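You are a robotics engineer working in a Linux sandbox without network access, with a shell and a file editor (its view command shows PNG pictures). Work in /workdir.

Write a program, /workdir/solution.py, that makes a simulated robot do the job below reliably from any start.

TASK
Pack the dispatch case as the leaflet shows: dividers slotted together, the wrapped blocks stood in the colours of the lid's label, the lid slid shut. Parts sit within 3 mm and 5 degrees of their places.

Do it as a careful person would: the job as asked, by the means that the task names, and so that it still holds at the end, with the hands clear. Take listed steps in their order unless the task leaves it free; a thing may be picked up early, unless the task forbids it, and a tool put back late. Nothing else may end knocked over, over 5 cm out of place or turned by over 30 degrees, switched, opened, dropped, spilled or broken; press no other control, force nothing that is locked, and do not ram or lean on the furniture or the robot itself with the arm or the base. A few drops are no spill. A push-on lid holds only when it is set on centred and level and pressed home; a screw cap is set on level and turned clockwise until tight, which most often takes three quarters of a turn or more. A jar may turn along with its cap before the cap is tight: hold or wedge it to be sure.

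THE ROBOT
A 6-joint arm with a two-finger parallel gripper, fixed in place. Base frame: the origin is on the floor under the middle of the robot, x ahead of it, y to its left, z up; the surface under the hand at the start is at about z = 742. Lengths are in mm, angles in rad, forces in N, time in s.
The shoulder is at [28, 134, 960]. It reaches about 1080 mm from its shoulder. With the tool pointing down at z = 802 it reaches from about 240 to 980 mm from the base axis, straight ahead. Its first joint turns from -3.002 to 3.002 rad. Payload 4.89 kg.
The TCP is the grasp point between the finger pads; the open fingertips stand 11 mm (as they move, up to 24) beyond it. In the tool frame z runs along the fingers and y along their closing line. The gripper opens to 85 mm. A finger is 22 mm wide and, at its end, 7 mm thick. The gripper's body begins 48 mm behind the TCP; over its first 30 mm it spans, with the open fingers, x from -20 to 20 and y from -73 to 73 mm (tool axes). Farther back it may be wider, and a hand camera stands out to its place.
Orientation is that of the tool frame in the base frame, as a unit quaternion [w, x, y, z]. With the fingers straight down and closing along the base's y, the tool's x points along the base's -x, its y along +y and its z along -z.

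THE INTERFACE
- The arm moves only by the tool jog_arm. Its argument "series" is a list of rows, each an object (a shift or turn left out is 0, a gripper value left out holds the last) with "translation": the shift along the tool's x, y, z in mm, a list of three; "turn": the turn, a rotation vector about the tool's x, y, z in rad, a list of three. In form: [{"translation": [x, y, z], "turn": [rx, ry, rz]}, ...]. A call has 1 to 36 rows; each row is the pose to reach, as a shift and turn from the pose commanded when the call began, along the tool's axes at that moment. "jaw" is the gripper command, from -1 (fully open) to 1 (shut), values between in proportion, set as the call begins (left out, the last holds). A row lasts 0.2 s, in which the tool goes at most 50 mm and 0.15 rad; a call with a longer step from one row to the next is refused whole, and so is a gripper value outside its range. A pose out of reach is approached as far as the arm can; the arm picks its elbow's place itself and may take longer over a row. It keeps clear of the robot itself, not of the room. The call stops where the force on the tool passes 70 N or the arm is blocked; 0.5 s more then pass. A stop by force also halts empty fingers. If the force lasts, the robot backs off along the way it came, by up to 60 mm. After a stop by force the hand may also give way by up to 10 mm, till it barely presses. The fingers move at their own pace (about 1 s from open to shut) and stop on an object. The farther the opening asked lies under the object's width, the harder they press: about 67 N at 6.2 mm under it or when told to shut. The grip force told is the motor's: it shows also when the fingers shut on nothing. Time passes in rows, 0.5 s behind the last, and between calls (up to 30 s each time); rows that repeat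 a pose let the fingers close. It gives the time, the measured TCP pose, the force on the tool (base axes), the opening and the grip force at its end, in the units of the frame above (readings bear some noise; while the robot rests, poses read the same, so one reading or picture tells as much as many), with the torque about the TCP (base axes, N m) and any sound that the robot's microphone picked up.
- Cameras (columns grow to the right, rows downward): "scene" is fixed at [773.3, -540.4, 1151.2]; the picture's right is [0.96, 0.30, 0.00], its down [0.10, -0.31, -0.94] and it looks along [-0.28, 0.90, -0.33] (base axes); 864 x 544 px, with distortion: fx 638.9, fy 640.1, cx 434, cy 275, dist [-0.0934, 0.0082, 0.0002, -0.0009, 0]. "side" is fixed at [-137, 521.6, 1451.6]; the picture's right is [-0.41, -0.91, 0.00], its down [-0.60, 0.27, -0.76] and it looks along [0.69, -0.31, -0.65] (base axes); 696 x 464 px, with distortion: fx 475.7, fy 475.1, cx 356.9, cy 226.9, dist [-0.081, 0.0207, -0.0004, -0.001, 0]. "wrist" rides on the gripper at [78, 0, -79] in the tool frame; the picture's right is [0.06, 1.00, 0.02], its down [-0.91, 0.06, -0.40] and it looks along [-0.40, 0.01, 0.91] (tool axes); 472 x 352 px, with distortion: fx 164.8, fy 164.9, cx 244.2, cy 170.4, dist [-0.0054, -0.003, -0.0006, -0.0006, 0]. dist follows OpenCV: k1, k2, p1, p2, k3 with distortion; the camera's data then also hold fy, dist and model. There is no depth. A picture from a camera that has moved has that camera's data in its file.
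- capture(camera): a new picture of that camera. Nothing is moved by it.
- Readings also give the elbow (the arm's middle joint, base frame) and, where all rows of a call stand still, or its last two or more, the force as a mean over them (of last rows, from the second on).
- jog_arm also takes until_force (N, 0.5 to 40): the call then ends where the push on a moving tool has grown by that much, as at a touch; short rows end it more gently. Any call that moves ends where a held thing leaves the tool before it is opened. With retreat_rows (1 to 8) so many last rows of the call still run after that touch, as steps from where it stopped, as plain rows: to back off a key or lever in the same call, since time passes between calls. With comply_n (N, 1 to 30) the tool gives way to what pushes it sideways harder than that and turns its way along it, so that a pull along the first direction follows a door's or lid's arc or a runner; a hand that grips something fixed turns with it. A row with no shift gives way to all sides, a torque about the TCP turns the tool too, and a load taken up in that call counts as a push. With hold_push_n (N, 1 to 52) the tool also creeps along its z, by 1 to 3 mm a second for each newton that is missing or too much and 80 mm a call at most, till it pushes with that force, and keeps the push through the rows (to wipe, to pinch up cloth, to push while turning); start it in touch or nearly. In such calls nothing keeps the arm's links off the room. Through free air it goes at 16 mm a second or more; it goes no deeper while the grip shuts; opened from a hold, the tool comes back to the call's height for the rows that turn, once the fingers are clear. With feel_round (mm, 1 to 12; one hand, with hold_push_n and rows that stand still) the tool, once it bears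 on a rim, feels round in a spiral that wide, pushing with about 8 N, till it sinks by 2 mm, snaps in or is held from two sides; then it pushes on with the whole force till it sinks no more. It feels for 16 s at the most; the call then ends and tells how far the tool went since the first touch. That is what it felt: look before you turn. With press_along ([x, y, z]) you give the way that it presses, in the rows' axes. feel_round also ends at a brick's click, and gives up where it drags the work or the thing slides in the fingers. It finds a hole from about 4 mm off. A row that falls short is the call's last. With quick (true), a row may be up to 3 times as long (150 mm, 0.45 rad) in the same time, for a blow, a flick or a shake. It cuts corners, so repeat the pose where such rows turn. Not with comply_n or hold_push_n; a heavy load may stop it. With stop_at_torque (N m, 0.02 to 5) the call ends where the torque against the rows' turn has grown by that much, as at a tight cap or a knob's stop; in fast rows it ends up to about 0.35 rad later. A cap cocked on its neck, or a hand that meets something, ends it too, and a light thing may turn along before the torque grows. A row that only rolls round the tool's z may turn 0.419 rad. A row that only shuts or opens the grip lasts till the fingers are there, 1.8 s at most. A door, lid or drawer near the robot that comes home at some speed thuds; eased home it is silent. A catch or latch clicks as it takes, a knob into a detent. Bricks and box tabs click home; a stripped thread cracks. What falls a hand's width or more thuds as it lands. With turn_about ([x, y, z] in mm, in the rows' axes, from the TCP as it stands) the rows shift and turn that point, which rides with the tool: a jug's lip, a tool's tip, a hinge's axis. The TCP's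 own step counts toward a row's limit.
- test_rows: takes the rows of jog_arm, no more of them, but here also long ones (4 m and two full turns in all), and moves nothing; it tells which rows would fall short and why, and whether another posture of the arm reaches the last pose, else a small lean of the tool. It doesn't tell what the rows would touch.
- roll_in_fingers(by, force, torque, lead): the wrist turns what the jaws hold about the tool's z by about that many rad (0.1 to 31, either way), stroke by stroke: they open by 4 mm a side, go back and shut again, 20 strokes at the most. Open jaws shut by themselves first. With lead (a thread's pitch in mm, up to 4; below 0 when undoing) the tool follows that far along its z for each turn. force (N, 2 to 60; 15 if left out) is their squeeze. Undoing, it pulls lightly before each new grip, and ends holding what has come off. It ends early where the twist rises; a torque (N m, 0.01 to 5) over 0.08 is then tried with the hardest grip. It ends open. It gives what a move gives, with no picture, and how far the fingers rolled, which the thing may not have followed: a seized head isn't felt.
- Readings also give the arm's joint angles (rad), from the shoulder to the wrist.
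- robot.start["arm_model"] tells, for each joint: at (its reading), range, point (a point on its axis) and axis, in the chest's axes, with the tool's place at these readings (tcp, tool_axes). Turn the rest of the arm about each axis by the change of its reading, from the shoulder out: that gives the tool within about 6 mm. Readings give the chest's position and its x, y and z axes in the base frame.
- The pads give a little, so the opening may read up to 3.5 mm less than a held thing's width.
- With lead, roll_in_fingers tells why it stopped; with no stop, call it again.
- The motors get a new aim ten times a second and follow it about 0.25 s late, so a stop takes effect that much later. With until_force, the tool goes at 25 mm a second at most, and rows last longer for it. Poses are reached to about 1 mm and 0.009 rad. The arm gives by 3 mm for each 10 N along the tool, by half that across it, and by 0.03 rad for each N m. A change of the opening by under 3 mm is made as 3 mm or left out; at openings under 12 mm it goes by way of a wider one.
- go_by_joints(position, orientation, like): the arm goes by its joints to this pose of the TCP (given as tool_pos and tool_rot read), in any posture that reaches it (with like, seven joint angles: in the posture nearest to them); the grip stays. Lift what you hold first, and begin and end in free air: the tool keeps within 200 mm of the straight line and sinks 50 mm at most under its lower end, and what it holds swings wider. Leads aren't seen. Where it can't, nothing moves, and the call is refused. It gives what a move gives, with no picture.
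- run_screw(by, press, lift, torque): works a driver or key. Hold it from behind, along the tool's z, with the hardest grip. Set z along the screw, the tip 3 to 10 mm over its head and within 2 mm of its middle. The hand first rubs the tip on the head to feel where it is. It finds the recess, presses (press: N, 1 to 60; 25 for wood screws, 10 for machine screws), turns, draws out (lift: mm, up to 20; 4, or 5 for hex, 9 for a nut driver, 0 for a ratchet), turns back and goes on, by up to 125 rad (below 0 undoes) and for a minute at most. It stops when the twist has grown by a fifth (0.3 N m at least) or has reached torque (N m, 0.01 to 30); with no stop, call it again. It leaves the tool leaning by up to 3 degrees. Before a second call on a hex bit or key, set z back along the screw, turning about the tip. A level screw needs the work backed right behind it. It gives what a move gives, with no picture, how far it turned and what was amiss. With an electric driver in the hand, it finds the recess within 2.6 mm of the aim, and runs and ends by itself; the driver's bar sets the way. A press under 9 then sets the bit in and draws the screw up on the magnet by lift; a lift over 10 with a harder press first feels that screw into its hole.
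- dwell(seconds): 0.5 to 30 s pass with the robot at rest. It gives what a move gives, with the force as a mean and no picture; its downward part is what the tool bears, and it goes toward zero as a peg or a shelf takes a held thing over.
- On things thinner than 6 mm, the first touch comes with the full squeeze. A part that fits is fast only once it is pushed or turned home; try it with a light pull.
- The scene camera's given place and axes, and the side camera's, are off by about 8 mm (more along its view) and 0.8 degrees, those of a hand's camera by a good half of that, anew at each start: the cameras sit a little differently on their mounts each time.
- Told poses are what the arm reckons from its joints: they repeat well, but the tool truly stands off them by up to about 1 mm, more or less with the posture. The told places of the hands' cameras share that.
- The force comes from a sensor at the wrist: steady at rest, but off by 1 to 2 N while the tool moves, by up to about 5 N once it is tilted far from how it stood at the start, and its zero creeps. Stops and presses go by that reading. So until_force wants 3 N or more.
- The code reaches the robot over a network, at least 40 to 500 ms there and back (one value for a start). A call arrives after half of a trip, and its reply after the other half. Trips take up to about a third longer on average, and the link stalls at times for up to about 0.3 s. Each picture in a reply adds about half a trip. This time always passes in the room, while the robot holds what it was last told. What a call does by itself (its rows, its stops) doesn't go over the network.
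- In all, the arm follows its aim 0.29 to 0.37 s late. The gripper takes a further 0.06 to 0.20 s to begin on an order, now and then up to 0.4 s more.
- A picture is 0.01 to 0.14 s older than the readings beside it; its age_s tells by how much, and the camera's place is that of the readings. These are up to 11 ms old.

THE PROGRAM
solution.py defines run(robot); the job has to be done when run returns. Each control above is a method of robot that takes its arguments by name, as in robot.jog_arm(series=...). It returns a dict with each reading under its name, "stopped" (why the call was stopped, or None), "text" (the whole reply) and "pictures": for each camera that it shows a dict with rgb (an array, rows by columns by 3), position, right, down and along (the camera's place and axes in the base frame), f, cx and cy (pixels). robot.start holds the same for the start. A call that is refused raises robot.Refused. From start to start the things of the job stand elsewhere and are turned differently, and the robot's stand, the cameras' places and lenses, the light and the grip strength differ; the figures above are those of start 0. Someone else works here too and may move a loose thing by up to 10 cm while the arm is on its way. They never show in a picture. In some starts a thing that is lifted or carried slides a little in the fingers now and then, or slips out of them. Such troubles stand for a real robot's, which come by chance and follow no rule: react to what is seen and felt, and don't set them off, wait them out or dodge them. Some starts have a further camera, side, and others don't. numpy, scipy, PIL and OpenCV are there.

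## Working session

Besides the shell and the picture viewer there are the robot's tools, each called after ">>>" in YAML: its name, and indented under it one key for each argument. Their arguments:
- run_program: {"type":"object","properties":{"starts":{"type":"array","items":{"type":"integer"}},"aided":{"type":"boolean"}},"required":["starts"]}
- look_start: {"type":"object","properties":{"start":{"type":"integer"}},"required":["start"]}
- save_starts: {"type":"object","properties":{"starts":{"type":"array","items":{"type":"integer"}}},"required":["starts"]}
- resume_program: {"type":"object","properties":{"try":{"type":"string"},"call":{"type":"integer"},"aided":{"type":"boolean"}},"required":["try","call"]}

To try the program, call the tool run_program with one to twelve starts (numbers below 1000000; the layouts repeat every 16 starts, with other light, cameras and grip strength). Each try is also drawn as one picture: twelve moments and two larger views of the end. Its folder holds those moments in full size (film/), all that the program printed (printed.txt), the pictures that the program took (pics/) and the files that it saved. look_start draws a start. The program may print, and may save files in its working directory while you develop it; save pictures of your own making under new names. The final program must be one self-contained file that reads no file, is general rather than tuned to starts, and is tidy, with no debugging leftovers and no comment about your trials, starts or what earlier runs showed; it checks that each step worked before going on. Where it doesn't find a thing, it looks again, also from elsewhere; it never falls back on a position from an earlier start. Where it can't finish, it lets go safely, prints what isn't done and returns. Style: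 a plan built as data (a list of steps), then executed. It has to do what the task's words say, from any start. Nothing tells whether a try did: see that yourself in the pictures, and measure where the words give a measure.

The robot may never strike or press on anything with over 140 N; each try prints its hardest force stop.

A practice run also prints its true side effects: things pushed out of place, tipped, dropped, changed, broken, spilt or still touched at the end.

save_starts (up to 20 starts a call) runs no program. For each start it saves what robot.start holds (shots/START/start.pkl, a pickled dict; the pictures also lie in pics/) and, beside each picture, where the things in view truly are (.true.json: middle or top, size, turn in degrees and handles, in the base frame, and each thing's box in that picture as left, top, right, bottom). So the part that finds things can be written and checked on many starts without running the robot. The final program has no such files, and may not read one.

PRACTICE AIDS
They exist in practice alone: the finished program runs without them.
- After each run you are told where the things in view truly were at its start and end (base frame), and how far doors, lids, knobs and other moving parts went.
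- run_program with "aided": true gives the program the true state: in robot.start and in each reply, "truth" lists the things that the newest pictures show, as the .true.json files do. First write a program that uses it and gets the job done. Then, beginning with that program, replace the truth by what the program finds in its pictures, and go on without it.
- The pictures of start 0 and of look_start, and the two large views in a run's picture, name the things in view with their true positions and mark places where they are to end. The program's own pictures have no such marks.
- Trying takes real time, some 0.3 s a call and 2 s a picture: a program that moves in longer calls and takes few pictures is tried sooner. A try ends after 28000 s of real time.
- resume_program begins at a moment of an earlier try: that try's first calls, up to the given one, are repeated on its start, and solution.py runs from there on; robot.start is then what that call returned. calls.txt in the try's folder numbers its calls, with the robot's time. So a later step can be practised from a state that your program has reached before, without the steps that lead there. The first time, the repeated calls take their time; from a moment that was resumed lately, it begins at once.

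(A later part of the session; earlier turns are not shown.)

```bash
cd /workdir && sed -n 400,800p src/p5_skills.py; cat src/p6_plan.py
```

```text
        """Takes one of the `wanted` likeliest parts of a kind and colour, upright and with the hand upright.

        A part that has fallen, or can only be taken aslant, is first set down elsewhere.
        """
        bench, self.left_at_case = self.bench, False
        for _ in range(8):
            parts = [part for part in bench.loose if (part.kind, part.colour) == (kind, colour)]
            parts = sorted(parts, key=lambda part: -part.score - part.fallen)[:wanted]
            if not parts:
                bench.missing.add(kind)
                raise Trouble("no such part is to be seen")
            parts = [part for part in parts if part.fallen and bench.over_case(part.centre)] or parts
            choice = self.best_grip([part for part in parts if part.fallen]) or self.best_grip(parts)
            if not choice:
                self.clear_way_to(*parts)
            elif self.take(*choice):
                if not (self.grip.rank or bench.held.fallen):
                    return
                self.set_down()
        raise Trouble("the hand can't get at the part")


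# ---------------------------------------------------------------- packing the case

WIGGLES = ((0, 2, 0), (0, 2, 1), (0, 2, -1), (2, 3, 0), (-2, 3, 0), (3, 3, 1), (-3, 3, -1))  # along, across, twist


class Packer:
    """The steps of the job and their checks. A step raises Trouble where it can't go on."""

    def __init__(self, robot):
        self.arm = Arm(robot)
        self.bench = Bench(robot, self.arm)
        self.hand = Hand(self.bench)

    def place(self, x, y, z=FLOOR, yaw=0.0):
        """A pose in the case's frame, given in nominal sizes."""
        return shift(*np.multiply((x, y, z), self.bench.scale)) @ turn(z=yaw)

    def point_at(self, x, y, z, yaws):
        """Holds the shut fingers over a point of the case. Returns the pose in which they touch it, and a view."""
        bench = self.bench

        def contact(yaw):
            return bench.case.at(x, y, z) @ pointing_down(0, 0, fingertip(0), yaw)

        yaw = max(yaws, key=lambda yaw: self.hand.merit(shift(z=5) @ contact(yaw), 0))
        bench.travel(shift(z=RIM - z + 20) @ contact(yaw), jaw=1.0)
        view = bench.look()
        bench.check_case(view)
        return contact(yaw), view

    def feel(self, contact, margin, force):
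        """Sets the fingers down and lifts them again. Returns how much higher than at `contact` they met something."""
        arm, above = self.arm, self.arm.aim[2, 3] - contact[2, 3]
        near, beyond = shift(z=margin) @ contact, shift(z=-margin - 4) @ contact
        arm.move(shift(z=above - 8) @ contact, step=15)
        free = arm.follow(arm.path(arm.aim, near, 5) + arm.path(near, beyond, 1), until_force=force)
        error = arm.pose[2, 3] - contact[2, 3]
        arm.move_by((above - error) * UP, step=15)
        return -np.inf if free else error

    def look_round(self):
        self.bench.get_bearings()

    def rim_is_felt(self):
        """Feels whether the case's rim is where the pictures put it, and takes up the small error that is left."""
        if self.bench.heights is None:
            return False
        error = self.feel(self.point_at(WALL / 2 - CASE_X, 0, RIM, QUARTERS)[0], 8, 5)
        if abs(error) < 10:
            self.bench.raise_by(error)
        return abs(error) < 10

    # ---- bringing a part to its place

    def line_up(self, place):
        """Brings the held part to a pose in the case's frame, going by pictures that show both."""
        bench = self.bench
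        for _ in range(4):
            view = bench.look()
            bench.check_case(view)
            seen = self.hand.check_held(view)
            held = bench.held if seen.kind == "block" else seen     # a block shows badly against the dark case
            error = inv(view.tool) @ bench.case.pose @ place @ inv(held.pose)
            if self.arm.correct(error, step=4, rest=2, until_force=6) <= 1:
                return

    def hold_over(self, place, above):
        """Lines the held part up `above` its place, turned so that the hand has most room.

        Returns from how far above the place the part has to be let go, as the hand doesn't fit deep into the case.
        """
        bench = self.bench

        def tool(yaw, height):
            return bench.case.pose @ shift(z=height) @ place @ turn(z=yaw) @ inv(bench.held.pose)

        for drop in np.arange(1, 45, 1.5):
            merit, yaw = max((self.hand.merit(tool(yaw, drop), self.hand.release_opening()), yaw)
                             for yaw in np.arange(0, 2 * PI, SEARCHES[bench.held.kind][0]))
            if merit > 0:
                bench.travel(tool(yaw, above + 10))
                self.line_up(shift(z=above) @ place @ turn(z=yaw))
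                return drop
        raise Trouble("the hand has no room at the case")

    def is_unobstructed(self, part):
        """Whether nothing lies across a part's place. What has dropped right into it no longer counts as loose."""
        bench = self.bench
        seated = part.moved(bench.case.pose)
        bench.forget(*(other for other in bench.loose if seated.distances(other.outline()).max() < 5))
        return all(seated.distances(other.outline()).min() > 3 for other in bench.loose)

    # ---- dividers

    def work_down(self, goal, free):
        """Lowers the held divider to the goal. Where it bears on an edge, it is wiggled there till it sinks in."""
        arm = self.arm
        for _ in range(5):
            pose = goal
            if not arm.move(goal, step=2.5, rest=2, until_force=8):
                pose = shift(z=max(0, round(arm.pose[2, 3] - goal[2, 3] - 2))) @ goal
                arm.move(pose, step=2, rest=2)
            for along, across, twist in WIGGLES:
                if arm.force[2] - free < 2:
                    break
                sweep = [0, 0.5, 1, 0.5, 0, -0.5, -1, -0.5, 0]
                arm.follow([pose @ shift(along, across * k) @ turn(z=twist * LEAST_TURN) for k in sweep] + [pose] * 3)
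            if arm.force[2] - free >= 2 or not self.hand.holding():
                return False
            if pose[2, 3] - goal[2, 3] < 0.5:
                return True
        return False

    def slot_divider(self, kind, x, y, yaw):
        bench, arm = self.bench, self.arm
        self.hand.fetch(kind, next(iter(TONES[kind])), bench.wanted(kind))
        rim, sill = (np.array([RIM, SILL]) - FLOOR) * bench.scale
        above = rim + SAG + 2
        drop = self.hold_over(self.place(x, y, yaw=yaw), above)
        start, free = arm.aim, arm.force[2]
        goals = [shift(z=round(height - above)) @ start for height in (rim - 3, sill - 3, drop)]
        if not all(self.work_down(goal, free) for goal in goals) and arm.pose[2, 3] > goals[-1][2, 3] + 8:
            arm.move(start, step=5, until_force=10)
            raise Trouble("the divider doesn't go in")
        self.hand.let_go()
        arm.move(start, step=12)

    def divider_is_seated(self, kind, x, y, yaw):
        """Looks whether the divider is in its grooves, presses it home with the fingertips and feels its height."""
        bench = self.bench
        divider = Thing(kind, self.place(x, y, yaw=yaw), bench.scale)
        if not self.is_unobstructed(divider):
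            return False
        contact, view = self.point_at(x, y, FLOOR + DIVIDER_TOP, (yaw, yaw + PI))
        if settle(divider.moved(bench.case.pose), [view], (0, 1, 0, 0, 0, 0, 0), (2.5, 1.5)).score < 0.28:
            return False
        for force in (8, 20):
            proud = self.feel(contact, 4, force)
            if not 2 < proud < 20:
                break
        if abs(proud) <= 2:
            bench.packed.append(divider)
        return divider in bench.packed

    # ---- blocks

    def block_is_pushed_up(self):
        """Whether the held block's top edge has left its place in the fingers: so light a grip gives way unfelt."""
        view, block = self.bench.look(), self.bench.held
        edge = block.points((0, 0, BLOCK_TOP)) + [(BLOCK_SIDE / 2 * block.scale, y, 0) for y in range(-8, 9, 2)]
        uv = view.pixels(apply(inv(view.pose) @ view.tool, edge))
        _, contrasts = view.edges_near(uv, np.tile((0.0, 1.0), (len(uv), 1)), 4)
        return np.median(contrasts) < 3

    def stand_block(self, column, row):
        bench, arm = self.bench, self.arm
        colour = bench.label[column, row]
        wanted = list(bench.label.values()).count(colour) - sum(part.colour == colour for part in bench.packed)
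        self.hand.fetch("block", colour, wanted)
        above = (RIM - FLOOR) * bench.scale + 4
        drop = self.hold_over(self.place(column * PITCH, row * PITCH), above)
        start = arm.aim
        entered, goal = (shift(z=round(height - above)) @ start for height in (max(drop, DIVIDER_TOP - 10), drop))
        arm.move(entered, step=3, until_force=4)
        if arm.pose[2, 3] > entered[2, 3] + 3 or self.block_is_pushed_up():
            raise Trouble("the block doesn't go in")
        arm.move(goal, step=3, until_force=4)
        self.hand.let_go()
        arm.move(shift(z=8) @ start, step=12, rest=1)

    def block_is_in(self, column, row):
        """Looks for the block's outline and its wrapper's folds in the cell; from three sides, if in doubt."""
        bench = self.bench
        block = Thing("block", self.place(column * PITCH, row * PITCH), bench.scale, colour=bench.label[column, row])
        seated = block.moved(bench.case.pose)

        def likeness(views):
            outline = settle(seated, views, (2, 2, 0, 0, 0, 0.1, 0))
            folds = settle(replace(outline, kind="folds"), views, (0.3, 0.3, 0, 0, 0, 0.01, 0), (1.5,))
            return np.sqrt(outline.score * folds.score)

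        if not (self.hand.left_at_case and self.is_unobstructed(block)):
            return False
        plain = bench.over_case(self.arm.pose[:3, 3]) and likeness([bench.look()]) > 0.36
        if plain or likeness([bench.look_from(seated.xy, 130, roll) for roll in (-1.6, 0, 1.6)]) > 0.25:
            bench.packed.append(block)
        else:
            bench.missing.add("block")
        return block in bench.packed

    def misplaced_blocks(self, most_shift, most_turn):
        """The packed blocks that are seen to stand farther off their places than that, each with its offset."""
        bench = self.bench
        views = bench.circle(bench.case.xy, 125, 8)
        bench.find_case(views, bench.case.xy, 100)
        for view in views:
            view.covers = [bench.case]

        def offset(block):
            end = replace(block, kind="end").moved(bench.case.pose)
            guesses = [end.nudged(turn(z=yaw)) for yaw in (0, -0.08, 0.08)]
            return inv(end.pose) @ best_fit(guesses, views, (2, 2, 0, 0, 0, 0.2, 0), (3, 2, 1.5)).pose

        offsets = [(block, offset(block)) for block in bench.packed if block.kind == "block"]
        return [(block, off) for block, off in offsets
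                if np.linalg.norm(off[:2, 3]) > most_shift or abs(yaw_of(off)) > most_turn]

    def ease_back(self, block, off):
        """Sets the fingertips lightly on a block, and turns it square while drawing it towards its cell's middle."""
        arm, (x, y) = self.arm, block.xy / block.scale
        contact, _ = self.point_at(0.93 * x, y, FLOOR + BLOCK_TOP, QUARTERS[1::2])     # clear of the end walls
        start, way = arm.aim, -self.bench.case.pose[:3, :2] @ unit(np.arctan2(off[1, 3], off[0, 3]))
        if arm.move(shift(z=2) @ contact, step=3, rest=3, until_force=4):
            free = arm.force[2]
            for _ in range(6):
                arm.move_by(-LEAST_SHIFT * UP, rest=3)
                if arm.force[2] - free > 1.8:
                    break
            arm.move(shift(*1.5 * way) @ arm.aim @ turn(z=yaw_of(off)), rest=3)
        arm.move(start, step=10)

    def square_blocks(self):
        """Eases back the blocks that spun or bounced aside as they dropped into their cells."""
        for _ in range(3):
            misplaced = self.misplaced_blocks(2.3, np.radians(2.8))
            if not misplaced:
                break
            for block, off in misplaced:
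                self.ease_back(block, off)

    def blocks_are_square(self):
        return not self.misplaced_blocks(3, np.radians(4.5))

    # ---- the lid

    def lid_place(self, gap=0.0):
        """The lid's pose in the case's frame when it is `gap` from shut."""
        return shift(x=gap) @ self.place(WALL - CASE_X + LID_X, 0, (SILL + LIP - BOARD) / 2)

    def lid_at(self, gap):
        return self.bench.model("lid").moved(self.bench.case.pose @ self.lid_place(gap))

    def gap_of(self, lid):
        return (inv(self.lid_at(0).pose) @ lid.pose)[0, 3]

    @property
    def full_gap(self):
        """How far the lid is from shut when it lies just before its grooves."""
        return (2 * CASE_X - WALL) * self.bench.scale + 4

    def knob_grips(self, gaps, yaws):
        """The grips on the lid's knob that the hand has room for at these gaps, each with its merit."""
        for lean, yaw in product(LEANS[:5], yaws):
            grip = self.hand.upright_grip("lid", yaw, lean)
            merit = min(self.hand.merit(self.lid_at(gap).at(z=3) @ grip.pose, 40, self.bench.lid) for gap in gaps)
            if merit > 0:
                yield grip, merit * (2 - np.cos(yaw)) / (1 + 6 * abs(lean))

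    def entering_grips(self):
        bench = self.bench
        if bench.clearance(self.lid_at(self.full_gap).outline(), bench.case, bench.lid) > 8:
            yield from self.knob_grips((self.full_gap, LID_X), QUARTERS)

    def lid_has_room(self):
        return any(self.entering_grips()) and any(self.knob_grips((LID_X, 0), QUARTERS[1::2]))

    def take_lid(self):
        hand, lid = self.hand, self.bench.lid
        if not lid:
            raise Trouble("the lid is not to be seen")
        options = [(merit * hand.merit(twin.pose @ grip.pose, 40, lid), twin, grip)
                   for twin, (grip, merit) in product(self.bench.right_way_round(lid), self.entering_grips())]
        if not any(merit > 0 for merit, *_ in options):
            hand.clear_way_to(lid)
            raise Trouble("the hand had no room at the lid")
        hand.take(lid, *max(options, key=lambda option: option[0])[1:])

    def held_lid_gap(self):
        view = self.bench.look()
        self.bench.check_case(view, 0.45)
        return self.gap_of(self.hand.check_held(view).moved(view.tool))

    def find_grooves(self):
        """Brings the held lid's edge into its grooves. Returns what the upward force read while the lid hung free."""
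        bench, arm = self.bench, self.arm
        bench.travel(self.lid_at(self.full_gap).at(z=30) @ inv(bench.held.pose))
        for z in (0, 0.8, -0.8, 1.6, -1.6):
            self.line_up(shift(z=z) @ self.lid_place(self.full_gap))
            start, free, entered = arm.aim, arm.force[2], False
            try:
                arm.move_by(-12 * bench.case.pose[:3, 0], step=1.5, rest=3, until_force=4)
                entered = self.held_lid_gap() < self.full_gap - 8
            finally:
                if not entered:
                    arm.move(start, step=5, rest=1)
            if entered:
                return free
        raise Trouble("the lid doesn't go into its grooves")

    def enter_lid(self):
        """Takes the lid by its knob and slides it half way in, giving way where the grooves bear it up or down."""
        bench, arm = self.bench, self.arm
        if not self.lid_has_room():
            bench.survey()
        if not self.lid_has_room():
            self.hand.draw_case(self.lid_has_room)
        self.take_lid()
        free = self.find_grooves()
        try:
            for stroke in (10, 20, 20, 25):
                give = np.clip(round((arm.force[2] - free) / 2.4), -1, 1)
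                arm.move_by(give * UP - stroke * bench.case.pose[:3, 0], step=5, rest=3, until_force=6)
            self.hand.check_grip()
        finally:
            self.hand.let_go(wider=4)
            arm.move_by(40 * UP, step=10)

    def lid_gap(self):
        """Looks how far the lid is from shut; infinitely far if it doesn't lie in its grooves."""
        bench = self.bench
        view = bench.look_from(bench.case.at(x=20)[:2, 3], CRUISE)
        bench.find_case([view], bench.case.xy, 100)
        seen = best_fit(map(self.lid_at, range(0, 140, 7)), [view], (5, 2, 2, 0.02, 0.03, 0.03, 0))
        off = np.linalg.norm((seen.pose - self.lid_at(self.gap_of(seen)).pose)[:3, 3])
        return self.gap_of(seen) if seen.score > 0.6 and off < 3 + self.gap_of(seen) / 20 else np.inf

    def lid_is_in(self):
        return self.lid_gap() < self.full_gap

    def push_lid(self):
        """Pushes the lid home by its knob with one finger: lying loose in its grooves, it can't bind."""
        bench, arm, gap = self.bench, self.arm, self.lid_gap()
        grips = list(self.knob_grips((gap, 0), QUARTERS[1::2])) if gap < self.full_gap else []
        if not grips:
            raise Trouble("the lid can't be pushed")
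        grip, room = max(grips, key=lambda option: option[1])[0], HOLDS["lid"].room
        start, near, home = (self.lid_at(x).at(z=3) @ grip.pose for x in (gap, min(gap, 5) - room / 2, -1.5 - room / 2))
        bench.travel(shift(z=25) @ start, jaw=jaw_command(grip.width + room))
        if arm.move(start, step=4, until_force=4):
            arm.follow(arm.path(start, near, 5) + arm.path(near, home, 1) + [home], until_force=8)
        arm.move_by(3 * bench.case.pose[:3, 0])
        arm.move_by(30 * UP, step=10)

    def lid_is_shut(self):
        return self.lid_gap() < 2

    # ---- when something has gone wrong

    def get_clear(self):
        """Lifts the hand clear, and notes a part that is no longer in it."""
        bench = self.bench
        bench.rise()
        if bench.held and not self.hand.holding():
            bench.missing.add(bench.held.kind)
            bench.note_mishap(self.hand.taken_at)
            self.hand.let_go()
        bench.note_mishap(self.arm.pose[:2, 3])

    def recover(self, attempt):
        """Looks at everything afresh, and sets a held part down to be taken anew."""
        self.get_clear()
        if self.bench.heights is not None:
            self.bench.survey(wide=attempt % 2 == 0)
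        if self.bench.held:
            self.hand.set_down()

    def give_up(self):
        """Sets down what the hand still holds, and lifts the hand clear."""
        for _ in range(3):
            with suppress(Trouble):
                self.get_clear()
                if self.bench.held:
                    self.hand.set_down()
                return self.bench.rise()


# ---------------------------------------------------------------- the job

ATTEMPTS = 8


def plan():
    """The leaflet's steps in its order, each as (name, action, check, their arguments)."""
    divider, block = (Packer.slot_divider, Packer.divider_is_seated), (Packer.stand_block, Packer.block_is_in)
    steps = [("find the parts and read the label", Packer.look_round, Packer.rim_is_felt, ())]
    steps += [(f"slot in long divider {n}", *divider, ("long", 0, y * PITCH, 0))
              for n, y in enumerate((0.5, -0.5), 1)]
    steps += [(f"slot in short divider {n}", *divider, ("short", x * PITCH, 0, PI / 2))
              for n, x in enumerate((-1, 0, 1), 1)]
    steps += [(f"stand block {n} of row {m}", *block, (column, row))
              for m, row in enumerate(ROWS, 1) for n, column in enumerate(COLUMNS, 1)]
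    return steps + [("square the blocks in their cells", Packer.square_blocks, Packer.blocks_are_square, ()),
                    ("enter the lid in its grooves", Packer.enter_lid, Packer.lid_is_in, ()),
                    ("slide the lid shut", Packer.push_lid, Packer.lid_is_shut, ())]


def carry_out(packer, name, action, check, arguments):
    """Does a step and checks it; after a mishap, takes stock and tries again. Returns whether it is done."""
    for attempt in range(ATTEMPTS):
        try:
            if attempt:
                packer.recover(attempt)
                if check(packer, *arguments):
                    return True
            action(packer, *arguments)
            if check(packer, *arguments):
                return True
            print(f"{name}: the check failed")
        except Trouble as trouble:
            print(f"{name}: {trouble}")
    return False


def run(robot):
    packer, steps = Packer(robot), plan()
    for index, step in enumerate(steps):
        if not carry_out(packer, *step):
            packer.give_up()
            print("Not done:", "; ".join(name for name, *_ in steps[index:]))
            return
    print("The case is packed and shut.")
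```

```bash
cd /workdir && cat src/p2_shapes.py
```

```text
# ---------------------------------------------------------------- the parts
# Nominal sizes; all parts share one scale, which is measured. A part's origin is under its middle.
# The case's x axis points to the end where the lid enters; its green stripe is on the -y side.

PITCH, BOARD = 35.0, 6.0
CASE_X, CASE_Y, WALL = 77.5, 60.0, 10.5
FLOOR, SILL, LIP, RIM = 8.0, 68.8, 76.3, 81.3
GROOVE_HALF, GROOVE_DEPTH = 3.6, 4.8
DIVIDER_HALF = {"long": 70.7, "short": 53.2}
DIVIDER_TOP = 33.0
NOTCHES = {"long": (-1, 0, 1), "short": (-0.5, 0.5)}
NOTCH_HALF, CHAMFER = 3.2, 2.0
BLOCK_SIDE, BLOCK_TOP, BLOCK_BEVEL = 25.0, 58.0, 0.5
LID_X, LID_Y = 71.8, 52.9
LABEL_PITCH, LABEL_CELL = np.array([33.0, 29.15]), np.array([11.87, 10.98])
KNOB_WIDTH, KNOB_TOP = 20.0, 28.0
COLUMNS, ROWS = (-1.5, -0.5, 0.5, 1.5), (1, 0, -1)
COUNTS = {"long": 2, "short": 3, "block": 12}
RACK_X, RACK_Y, RACK_TOP = 48.0, 85.0, 13.0
LEAFLET_HALF, LEAFLET_BACK, LEAFLET_TOP = 220.0, 150.0, 295.0


class Shape:
    """Points along a part's edges, each with its edge's direction, and the boxes that make up its bulk."""

    def __init__(self, edges, boxes, top):
        points, directions = [], []
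        for a, b in np.array(edges, float):
            length = np.linalg.norm(b - a)
            count = max(1, int((length - 1.5) / 2.5))
            along = (np.arange(count) - (count - 1) / 2) * 2.5
            points.append((a + b) / 2 + np.outer(along, (b - a) / length))
            directions.append(np.tile((b - a) / length, (count, 1)))
        self.points, self.directions = np.vstack(points), np.vstack(directions)
        self.boxes = np.sort(np.array(boxes, float), axis=1)
        self.top = top


def rectangle(x0, x1, y0, y1, z):
    corners = [(x0, y0, z), (x1, y0, z), (x1, y1, z), (x0, y1, z)]
    return [(corners[k - 1], corners[k]) for k in range(4)]


def uprights(x, y, z0, z1):
    return [((a, b, z0), (a, b, z1)) for a in (-x, x) for b in (-y, y)]


def block_shape():
    x, foot, top = BLOCK_SIDE / 2 - BLOCK_BEVEL, BLOCK_BEVEL, BLOCK_TOP - BLOCK_BEVEL
    edges = rectangle(-x, x, -x, x, top) + rectangle(-x, x, -x, x, foot) + uprights(x, x, foot, top)
    return Shape(edges, [((-x, -x, foot), (x, x, top))], top)


def end_shape():
    """A block's upper end alone."""
    x, top = BLOCK_SIDE / 2 - BLOCK_BEVEL, BLOCK_TOP - BLOCK_BEVEL
    return Shape(rectangle(-x, x, -x, x, top), [((-x, -x, 0), (x, x, top))], top)


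def folds_shape():
    """The two folds of the wrapper that cross on a block's end."""
    x, top = BLOCK_SIDE / 2 - 2.5, BLOCK_TOP - BLOCK_BEVEL
    return Shape([((-x, -y, top), (x, y, top)) for y in (-x, x)], [((-x, -x, 0), (x, x, top))], top)


def grooved_line(half, across, grooves):
    """The inner edge of a wall seen from above, as points (along the wall, across it)."""
    deep = across + np.sign(across) * GROOVE_DEPTH
    line = [(-half, across)]
    for a, b in ((g * PITCH - GROOVE_HALF, g * PITCH + GROOVE_HALF) for g in grooves):
        line += [(a, across), (a, deep), (b, deep), (b, across)]
    return line + [(half, across)]


def case_shape():
    x, y = CASE_X - WALL, CASE_Y - WALL
    lines = [[(b, a, z) for a, b in grooved_line(y, side * x, (-0.5, 0.5))] for side, z in ((-1, RIM), (1, SILL))]
    lines += [[(CASE_X, -y, SILL), (CASE_X, y, SILL)], [(-CASE_X, -CASE_Y, RIM), (-CASE_X, CASE_Y, RIM)]]
    boxes = [((-CASE_X, -CASE_Y, 0), (CASE_X, CASE_Y, FLOOR)), ((-CASE_X, -CASE_Y, 0), (-x, CASE_Y, RIM)),
             ((x, -CASE_Y, 0), (CASE_X, CASE_Y, SILL))]
    for side in (-1, 1):
        line = grooved_line(x, side * y, (-1, 0, 1))[:-1]
        line += [(CASE_X, side * y), (CASE_X, side * CASE_Y), (-CASE_X, side * CASE_Y)]
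        lines.append([(a, b, RIM) for a, b in line])
        boxes.append(((-CASE_X, side * y, 0), (CASE_X, side * CASE_Y, RIM)))
    edges = [pair for line in lines for pair in zip(line, line[1:])]
    return Shape(edges + uprights(CASE_X, CASE_Y, 0, RIM), boxes, RIM)


def divider_shape(kind):
    """A standing divider, without its foot, which the rack may hide. The long ones have their notches up."""
    x, y, top = DIVIDER_HALF[kind], BOARD / 2, DIVIDER_TOP
    if kind == "long":
        ends = [-x] + [g * PITCH + side * (NOTCH_HALF + CHAMFER) for g in NOTCHES[kind] for side in (-1, 1)] + [x]
        edges = uprights(x, y, CHAMFER, top)
    else:
        ends, edges = [CHAMFER / 2 - x, x - CHAMFER / 2], uprights(x, y, 0, top - CHAMFER)
    edges += [edge for a, b in zip(ends[::2], ends[1::2]) for edge in rectangle(a, b, -y, y, top)]
    return Shape(edges, [((-x, -y, 0), (x, y, top))], top)


def fallen_divider_shape(kind):
    """A divider with the whole outline of both its faces."""
    x, y, top = DIVIDER_HALF[kind], BOARD / 2, DIVIDER_TOP
    notch = [(NOTCH_HALF, top / 2), (NOTCH_HALF, top - CHAMFER), (NOTCH_HALF + CHAMFER, top)]
    outline = [(x, top), (x, CHAMFER), (x - CHAMFER, 0), (CHAMFER - x, 0), (-x, CHAMFER), (-x, top)]
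    outline += [(g * PITCH + side * a, z) for g in NOTCHES[kind] for side in (-1, 1) for a, z in notch[::side]]
    faces = [[(a, side * y, z if kind == "long" else top - z) for a, z in outline] for side in (-1, 1)]
    edges = [(face[k - 1], face[k]) for face in faces for k in range(len(face))]
    return Shape(edges, [((-x, -y, 0), (x, y, top))], top)


def lid_shape():
    (px, py), (cx, cy), r = LABEL_PITCH, LABEL_CELL, KNOB_WIDTH / 2 + 2
    edges = rectangle(-LID_X, LID_X, -LID_Y, LID_Y, BOARD) + rectangle(-2 * px, 2 * px, -1.5 * py, 1.5 * py, BOARD)
    for i, j in product(COLUMNS, ROWS):
        edges += rectangle(i * px - cx, i * px + cx, j * py - cy, j * py + cy, BOARD)
    return Shape(edges, [((-LID_X, -LID_Y, 0), (LID_X, LID_Y, BOARD)), ((-r, -r, 0), (r, r, KNOB_TOP))], BOARD)


def rack_shape():
    x, y, z = RACK_X, RACK_Y, RACK_TOP
    sides = [-y] + [slot * PITCH + side * GROOVE_HALF for slot in range(-2, 3) for side in (-1, 1)] + [y]
    edges = [edge for a, b in zip(sides[::2], sides[1::2]) for edge in rectangle(-x, x, a, b, z)]
    return Shape(edges, [((-x, -y, 0), (x, y, z))], z)


def leaflet_shape():
    x, y, z = LEAFLET_HALF, LEAFLET_BACK, LEAFLET_TOP
    edges = [((-x, 0, 0), (x, 0, 0)), ((-x, 0, 0), (-x, y, z)), ((x, 0, 0), (x, y, z))]
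    return Shape(edges, [((-x, y * k / 20, 0), (x, y + 20, z * (k + 1) / 20)) for k in range(22)], 0.0)


SHAPES = {"case": case_shape(), "lid": lid_shape(), "rack": rack_shape(), "leaflet": leaflet_shape(),
          "block": block_shape(), "end": end_shape(), "folds": folds_shape(),
          **{kind: divider_shape(kind) for kind in NOTCHES}}
FALLEN_SHAPES = {**SHAPES, **{kind: fallen_divider_shape(kind) for kind in NOTCHES}}


@dataclass(eq=False)
class Thing:
    kind: str
    pose: np.ndarray
    scale: float = 1.0
    score: float = 0.0
    colour: str = ""
    fallen: bool = False

    @property
    def shape(self):
        return (FALLEN_SHAPES if self.fallen else SHAPES)[self.kind]

    @property
    def middle(self):
        """The pose of the thing's middle in its own frame."""
        return shift(*self.shape.boxes[0].mean(0) * self.scale)

    @property
    def centre(self):
        return (self.pose @ self.middle)[:3, 3]

    @property
    def xy(self):
        return self.pose[:2, 3]

    @property
    def on_end(self):
        return abs(self.pose[2, 0]) > 0.7

    def at(self, x=0.0, y=0.0, z=0.0):
        """The pose of a point of the thing, given in nominal sizes."""
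        return self.pose @ shift(x * self.scale, y * self.scale, z * self.scale)

    def points(self, nominal):
        return apply(self.pose, np.asarray(nominal, float) * self.scale)

    def outline(self):
        return self.points(self.shape.points[::2])

    def flipped(self):
        return self.nudged(self.middle @ turn(x=PI) @ inv(self.middle))

    def twins(self):
        """The thing in all the poses in which it looks the same."""
        ends, period = ([self, self.flipped()], PI / 2) if self.kind == "block" else ([self], PI)
        return [end.nudged(turn(z=yaw)) for end in ends for yaw in np.arange(0, 2 * PI, period)]

    def resting(self, up):
        """The thing set down over the origin, with its own axis `up` pointing up."""
        low, high = self.shape.boxes[0] * self.scale
        height = np.abs(up) @ (high - low) / 2 + low[2]
        righting = turn(x=PI) if up[2] < 0 else turn(*np.cross(up, UP) * PI / 2)
        return replace(self, pose=shift(z=height) @ righting @ inv(self.middle), fallen=up[2] < 1)

    def may_be(self, other):
        single = self.kind in ("case", "lid", "leaflet")
        apart = np.linalg.norm(self.centre - other.centre)
        return (self.kind, self.fallen) == (other.kind, other.fallen) and (single or apart < 24)

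    def moved(self, motion):
        return replace(self, pose=motion @ self.pose)

    def nudged(self, motion):
        return replace(self, pose=self.pose @ motion)

    def distances(self, points):
        """How far the points are from the thing; below 0 inside it."""
        local, boxes = apply(inv(self.pose), points), self.shape.boxes[:, :, None] * self.scale
        out = np.maximum(boxes[:, 0] - local, local - boxes[:, 1])
        return (np.linalg.norm(np.maximum(out, 0), axis=2) + np.minimum(out.max(2), 0)).min(0)

    def hides(self, eye, points, margin=-0.3):
        """Which of the points the thing covers, seen from `eye`."""
        eye, points = (apply(inv(self.pose), p) / self.scale for p in (eye, points))
        boxes = self.shape.boxes + np.array([[-margin], [margin]])
        hits = (boxes[:, :, None] - eye) / (points - eye + 1e-9)
        enter, leave = hits.min(1).max(2), hits.max(1).min(2)
        return ((enter < leave) & (enter < 1) & (leave > 0)).any(0)
```

```bash
cd /workdir && cat src/p3_vision.py
```

```text
# ---------------------------------------------------------------- pictures

def hand_hulls(opening):
    """The hand as convex solids in the tool frame, each given by its corners."""
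    half, tip = opening / 2, fingertip(opening)
    sections = [[(11, half, tip), (11, half + 7, tip), (8, half + 14, tip - 8), (11, half, tip - 46),
                 (8, half + 15, tip - 46)],
                [(14, half, tip - 40), (14, half + 35, tip - 46), (14, 72, -62), (14, 75, -85), (20, 4, -85),
                 (20, half, tip - 60)],
                [(20, 0, -48), (20, 20, -48), (38, 0, -85), (38, 45, -85)]]
    return [np.array([(a * x, b * y, z) for x, y, z in section for a in (-1, 1)])
            for section in sections for b in (-1, 1)]


@lru_cache
def hand_points(opening):
    """Points all over the hand, its camera and the wrist, in the tool frame."""
    boxes = [((20, 100), (-25, 25), (-115, -70)), ((-62, -30), (-25, 25), (-120, -73)),
             ((-45, 45), (-45, 45), (-300, -120))]
    hulls = hand_hulls(opening) + [np.array(list(product(*box))) for box in boxes]
    lines = [np.linspace(a, b, 5) for hull in hulls for a, b in combinations(hull, 2)]
    return np.unique(np.vstack(lines).round(1), axis=0)


def told_pose(picture):
    pose = shift(*picture["position"])
    pose[:3, :3] = Rotation.from_matrix(np.array([picture["right"], picture["down"], picture["along"]]).T).as_matrix()
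    return pose


class View:
    """A hand camera picture. `bracket` is the camera's told pose on the tool; the shared `mount` corrects it."""

    def __init__(self, picture, bracket, mount, opening):
        self.told, self.mount = told_pose(picture), mount
        self.tool = self.told @ inv(bracket)
        self.focal = np.array([picture["f"], picture.get("fy", picture["f"])])
        self.centre = np.array([picture["cx"], picture["cy"]])
        self.dist = np.array(picture.get("dist", np.zeros(5)), float)
        self.rgb = np.asarray(picture["rgb"], np.float32)
        self.covers, self.ground = [], np.zeros(3)
        hand = np.zeros(self.rgb.shape[:2], np.uint8)
        for hull in hand_hulls(opening):
            local = apply(inv(self.pose) @ self.tool, hull)
            corners = local[:, :2] / np.maximum(local[:, 2:], 3.0) * self.focal + self.centre
            cv2.fillConvexPoly(hand, cv2.convexHull(corners.round().astype(np.int32)), 1)
        self.free = cv2.dilate(hand, np.ones((7, 7), np.uint8)) == 0
        self.free[:3] = self.free[-3:] = self.free[:, :3] = self.free[:, -3:] = False

    @property
    def pose(self):
        return self.told @ self.mount

    def moved(self, motion):
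        view = copy(self)
        view.told = motion @ self.told
        return view

    def pixels(self, local):
        """Where points given in the camera's frame fall in the picture."""
        depth = np.maximum(local[..., 2], np.hypot(local[..., 0], local[..., 1]) / 2.6 + 1e-6)
        x, y = local[..., 0] / depth, local[..., 1] / depth
        k1, k2, p1, p2, k3 = self.dist
        r2 = x * x + y * y
        radial = 1 + r2 * (k1 + r2 * (k2 + r2 * k3))
        u = x * radial + 2 * p1 * x * y + p2 * (r2 + 2 * x * x)
        v = y * radial + 2 * p2 * x * y + p1 * (r2 + 2 * y * y)
        return np.stack([u, v], -1) * self.focal + self.centre

    def shows(self, local):
        """Pixels of points in the camera's frame, and which of them are in the picture and clear of the hand."""
        uv = self.pixels(local)
        rows, columns = self.free.shape
        seen = self.free[np.clip(uv[..., 1] + 0.5, 0, rows - 1).astype(int),
                         np.clip(uv[..., 0] + 0.5, 0, columns - 1).astype(int)]
        return uv, seen & (np.hypot(local[..., 0], local[..., 1]) < 1.7 * local[..., 2])

    def colours(self, points):
        """The colours at points in the base frame (an array of rows by columns), and which points are seen."""
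        uv, seen = self.shows(apply(inv(self.pose), points))
        return cv2.remap(self.rgb, uv.astype(np.float32), None, cv2.INTER_LINEAR, None, cv2.BORDER_REPLICATE), seen

    def tones(self, points):
        """Like `colours`, but as logarithms and against the colour of the bench top."""
        colours, seen = self.colours(points)
        return np.log(colours + 10) - self.ground, seen

    def balance(self, ground, z):
        """Takes the commonest colour near `ground` for that of the bench top: the exposure varies."""
        self.ground = ground
        tones, seen = self.tones(plane_grid(self.pose[:2, 3], 300, z, 6))
        tones, mode = np.vstack([tones[seen], np.zeros((20, 3))]), np.zeros(3)
        for _ in range(8):
            off = tones - mode
            weights = np.exp(-0.5 * ((off - 0.7 * off.mean(1, keepdims=True)) ** 2).sum(1) / 0.06 ** 2)
            mode = weights @ tones / weights.sum()
        self.ground = ground + mode

    def smooth(self, uv):
        return np.stack([map_coordinates(self.rgb[..., c], [uv[..., 1], uv[..., 0]], order=3, prefilter=False,
                                         mode="nearest") for c in range(3)], -1)

    def edges_near(self, uv, normals, reach):
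        """For each pixel the offset along its normal to the likeliest edge within reach, and that edge's contrast."""
        steps = np.arange(-reach - 1, reach + 1.01, 0.5)
        at, aside = uv[:, None] + normals[:, None] * steps[:, None], normals[:, None, ::-1] * (0.5, -0.5)
        left, right = self.smooth(at + aside), self.smooth(at - aside)
        profile = (left + right) / 2
        slope = np.linalg.norm(profile[:, 2:] - profile[:, :-2], axis=2)
        before, here, after = slope[:, :-2], slope[:, 1:-1], slope[:, 2:]
        offsets = steps[2:-2] + 0.25 * (after - before) / np.maximum(2 * here - before - after, 1e-6)
        askew = np.linalg.norm(left - right, axis=2)[:, 2:-2]
        contrast = np.sqrt(np.maximum(0, here ** 2 - 4 * askew ** 2)) / (1.5 + 0.025 * profile[:, 2:-2].mean(2))
        contrast *= (here >= before) & (here > after)
        best = (contrast / (contrast + 3) * np.exp(-0.5 * (steps[2:-2] / reach) ** 2)).argmax(1)
        rows = np.arange(len(uv))
        return np.clip(offsets[rows, best], -reach, reach), contrast[rows, best]


# ---------------------------------------------------------------- fitting shapes to pictures

class Match:
    """The edges found in one view near those that a thing would show."""

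    def __init__(self, view, thing, camera, reach):
        points = thing.points(thing.shape.points)
        local = apply(inv(camera), points)
        uv, seen = view.shows(local)
        along = view.pixels(local + thing.shape.directions @ (inv(camera) @ thing.pose)[:3, :3].T) - uv
        length = np.linalg.norm(along, axis=1)
        seen &= ~thing.hides(camera[:3, 3], points) & (length > 0.1)
        for cover in view.covers:
            if not cover.may_be(thing):
                seen &= ~cover.hides(camera[:3, 3], points, 2.0)
        self.view, self.nominal = view, thing.shape.points[seen]
        self.normals = along[seen, ::-1] * (1, -1) / length[seen, None]
        self.offsets, contrast = view.edges_near(uv[seen], self.normals, reach)
        self.found = uv[seen] + self.normals * self.offsets[:, None]
        self.share = np.minimum(1.0, length[seen] / 0.6)
        self.weights = self.share * contrast ** 2 / (contrast ** 2 + 1)

    def misses(self, thing, camera):
        uv = self.view.pixels(apply(inv(camera) @ thing.pose, self.nominal * thing.scale))
        return ((uv - self.found) * self.normals).sum(1)


def fit(views, arrange, spread, reaches):
    """Finds the parameters with which things best lie on the edges in the views.

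    `arrange(x)` gives a (thing, camera pose) for each view; `spread` is how far each parameter may be from 0.
    Returns the parameters and the share of the things' edges that the views bear out.
    """
    spread = np.array(spread, float)
    x = np.zeros(len(spread))
    for reach in reaches:
        matches = [Match(view, *placed, reach) for view, placed in zip(views, arrange(x))]
        weights = np.concatenate([m.weights for m in matches])

        def misses(at):
            return np.concatenate([m.misses(*placed) for m, placed in zip(matches, arrange(at))])

        start = misses(x)
        slopes = np.array([(misses(x + d) - start) / 1e-3 for d in np.diag(spread) * 1e-3]).T
        change = np.zeros(len(x))
        for width in reach * np.array([1.0, 0.5, 0.3, 0.25, 0.25]):
            trust = 4 * weights / (1 + ((start + slopes @ change) / width) ** 2)
            normal = slopes.T @ (slopes * trust[:, None]) + np.eye(len(x))
            change = -np.linalg.solve(normal, slopes.T @ (trust * start) + x / spread)
        x = x + change * spread
    borne = weights * np.exp(-0.5 * (misses(x) / 0.7) ** 2)
    return x, borne.sum() / (sum(m.share.sum() for m in matches) + 5)


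def settle(thing, views, spread=(6, 6, 0, 0, 0, 0.15, 0), reaches=(4, 2.5, 1.5), pivot=np.eye(4)):
    """The thing, fitted to the views. `spread` frees its x, y, z, its turns about them at `pivot`, and its scale."""
    spread = np.array(spread, float)
    free = spread > 0

    def placed(x):
        d = np.zeros(7)
        d[free] = x
        pose = thing.pose @ pivot @ shift(*d[:3]) @ turn(*d[3:6]) @ inv(pivot)
        return replace(thing, pose=pose, scale=thing.scale + d[6])

    cameras = [view.pose for view in views]
    x, score = fit(views, lambda x: product([placed(x)], cameras), spread[free], reaches)
    return replace(placed(x), score=score)


def surest_first(things):
    return sorted(things, key=lambda thing: -thing.score)


def best_fit(guesses, views, *how):
    return max((settle(guess, views, *how) for guess in guesses), key=lambda thing: thing.score, default=None)


def calibrate(mount, sightings, reaches):
    """Fits the camera's mount, the bench's height, the scale and the things' places to (thing, view) pairs."""
    things = list({id(thing): thing for thing, _ in sightings}.values())

    def mounted(x):
        return mount @ shift(*x[:3]) @ turn(*x[3:6])

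    def placed(x):
        return [replace(thing, pose=thing.pose @ shift(a, b, x[6]) @ turn(z=c), scale=thing.scale + x[7])
                for thing, (a, b, c) in zip(things, x[8:].reshape(-1, 3))]

    def arrange(x):
        moved, correction = placed(x), mounted(x)
        return [(moved[things.index(thing)], view.told @ correction) for thing, view in sightings]

    spread = [4, 4, 4, 0.01, 0.01, 0.01, 10, 0.03] + [10, 10, 0.05] * len(things)
    x, score = fit([view for _, view in sightings], arrange, spread, reaches)
    for thing, moved in zip(things, placed(x)):
        thing.pose, thing.scale = moved.pose, moved.scale
    mount[:] = mounted(x)
    return score


def plane_grid(middle, radius, z, cell):
    ticks = np.arange(-int(radius / cell), int(radius / cell) + 1) * cell
    x, y = np.meshgrid(middle[0] + ticks, middle[1] + ticks)
    return np.dstack([x, y, np.full_like(x, z)])


def edge_field(views, grid, cover):
    """The edges that the views agree on in a level plane, as complex numbers of twice the edge normal's angle."""
    total, count = np.zeros(grid.shape[:2], np.complex64), np.zeros(grid.shape[:2], np.float32)
    for view in views:
        colours, seen = view.colours(grid)
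        if cover:
            seen &= ~cover.hides(view.pose[:3, 3], grid.reshape(-1, 3), 2.0).reshape(seen.shape)
        seen = cv2.erode(seen.astype(np.uint8), np.ones((3, 3), np.uint8))
        way = grid - view.pose[:3, 3]
        weight = seen * np.minimum(1.0, 300 ** 2 * np.abs(way[..., 2]) / np.linalg.norm(way, axis=2) ** 3)
        tones = cv2.GaussianBlur(np.log(colours + 30), (0, 0), 0.6)
        dx, dy = cv2.Scharr(tones, -1, 1, 0) / 32, cv2.Scharr(tones, -1, 0, 1) / 32
        energy = cv2.dilate((dx * dx + dy * dy).sum(2), np.ones((3, 3), np.uint8))
        total += weight * ((dx + 1j * dy) ** 2).sum(2) / (energy + 0.035 ** 2)
        count += weight
    return total / np.maximum(count + 0.1, 0.3)


def candidates(model, views, middle, radius, z, count, cell=2.0, period=PI, cover=None):
    """The places within `radius` of `middle` where the top face of the model, set down at height z, fits best."""
    points = model.points(model.shape.points)
    top = points[:, 2].max() if model.fallen else model.shape.top * model.scale
    on_top = np.isclose(points[:, 2], top)
    points = points[on_top] @ (1, 1j, 0) / cell
    normals = -(model.shape.directions[on_top] @ model.pose[:3, :3].T @ (1, 1j, 0)) ** 2
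    size = int(np.abs(points).max()) + 2
    grid = plane_grid(middle, radius + size * cell, z + top, cell)
    edges = edge_field(views, grid, cover)
    planes = [np.ascontiguousarray(part, np.float32) for part in (edges.real, edges.imag)]
    best, best_yaw = np.full(edges.shape, -1.0, np.float32), np.zeros(edges.shape)
    for yaw in np.linspace(0, period, int(period * size / 1.6), endpoint=False):
        at = points * np.exp(1j * yaw) + size * (1 + 1j)
        kernel = np.zeros((2 * size + 1,) * 2, complex)
        np.add.at(kernel, (at.imag.round().astype(int), at.real.round().astype(int)), normals * np.exp(2j * yaw))
        score = sum(cv2.filter2D(plane, -1, np.float32(part / len(points)), borderType=cv2.BORDER_CONSTANT)
                    for plane, part in zip(planes, (kernel.real, kernel.imag)))
        best_yaw[score > best] = yaw
        best = np.maximum(best, score)
    best[np.linalg.norm(grid[..., :2] - middle, axis=2) > radius] = -1
    found = []
    while len(found) < count and best.max() > 0.05:
        at = np.unravel_index(best.argmax(), best.shape)
        found.append(replace(model.moved(shift(*grid[at][:2], z) @ turn(z=best_yaw[at])), score=float(best[at])))
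        cv2.circle(best, (int(at[1]), int(at[0])), 7, -1, -1)
    return found


def slanted_candidates(model, views, site, slants):
    """Like `candidates`, but round the pose `site`, in level planes and in those that rise any way at the slants."""
    found = []
    for slant, yaw in [(0, 0), *product(slants, np.arange(8) * PI / 4)]:
        plane, span = site @ turn(z=yaw) @ turn(y=slant), 45 * np.cos(slant) + 110 * np.sin(slant)
        from_plane = [view.moved(inv(plane)) for view in views]
        for depth in np.arange(-span, span, 9):
            found += [guess.moved(plane) for guess in candidates(model, from_plane, (0, 0), 120, depth, 2, 3)]
    return found


# ---------------------------------------------------------------- colours
# Each colour as its red and its red over blue, both against the bench top, and how far each may be off.

TONES = {
    "label": {"copper": (0.4, 1.15, 0.9, 0.9), "silver": (0.26, 0.0, 0.8, 0.5), "dark": (-0.45, 0.39, 0.7, 0.6)},
    "block": {"copper": (-0.33, 1.95, 0.8, 1.2), "silver": (-0.3, 0.04, 0.8, 0.45), "dark": (-1.02, 1.08, 0.8, 1.2)},
    "long": {"cream": (0.5, 0.33, 0.55, 0.42)},
    "short": {"brown": (-0.1, 0.56, 0.75, 0.38)},
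    "leaflet": {"white": (0.5, 0.1, 0.42, 0.4)},
}
SWATCHES = {
    "block": list(product((-6, 0, 6), (-6, 0, 6), range(9, 55, 9))),
    "long": [(x, 0, 31.5) for x in (-60, -55, -50, -22, -17, -12, 12, 17, 22, 50, 55, 60)],
    "short": [(x, 0, 31.5) for x in range(-44, 45, 8)],
    "leaflet": [(x, 0.5 * z, z) for x in range(-180, 181, 20) for z in (6, 18)],
}
FACE_SWATCH = list(product((-44, -26, -9, 9, 26, 44), (0,), (8, 16, 25)))


def tone_at(points, views, glare=0):
    """The red and the red over blue that the views show at the points, of which `glare` percent may look too pale."""
    red, _, blue = np.vstack([tones[seen] for tones, seen in (view.tones(points[None]) for view in views)]).T
    if not len(red):
        return np.full(2, np.inf)
    return np.array([np.percentile(red, 50 - glare / 2), np.percentile(red - blue, 50 + glare / 2)])


def tone_of(thing, views):
    swatch = FACE_SWATCH if thing.fallen and thing.kind in NOTCHES else SWATCHES[thing.kind]
    return tone_at(thing.points(swatch), views, 50 if thing.kind == "block" else 0)


def colour_name(tone, palette):
    """The colour of the palette that a tone is nearest to; empty if it is near none."""
    off = {name: np.linalg.norm((tone - known[:2]) / known[2:]) for name, known in palette.items()}
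    return min(off, key=off.get) if min(off.values()) < 1 else ""


def read_label(lid, views):
    """The colour that the lid's label shows for each cell."""
    label = {}
    for column, row in product(COLUMNS, ROWS):
        x, y = LABEL_PITCH * (column, row)
        swatch = lid.points([(x + np.sign(x) * a, y + b, BOARD) for a in (3, 7) for b in (-5, 0, 5)])
        label[column, row] = colour_name(tone_at(swatch, views), TONES["label"])
    return label


def relief(views, grid, cover):
    """How high whatever stands on each point of the bench may be, going by where the views show the bare top."""
    heights, standing = np.zeros(grid.shape[:2]), np.ones(grid.shape[:2], bool)
    for level in range(0, 150, 10):
        looks = bare = 0
        for view in views:
            tones, seen = view.tones(grid + level * UP)
            seen[standing & seen] = ~cover.hides(view.pose[:3, 3], grid[standing & seen] + level * UP, 3.0)
            shade = tones.mean(2)
            tint = np.linalg.norm(tones - shade[..., None], axis=2)
            looks, bare = looks + seen, bare + (seen & (tint < 0.09) & (-0.45 < shade) & (shade < 0.2))
        standing &= bare <= 0.25 * looks
        heights[standing] = level + 10
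    return heights
```

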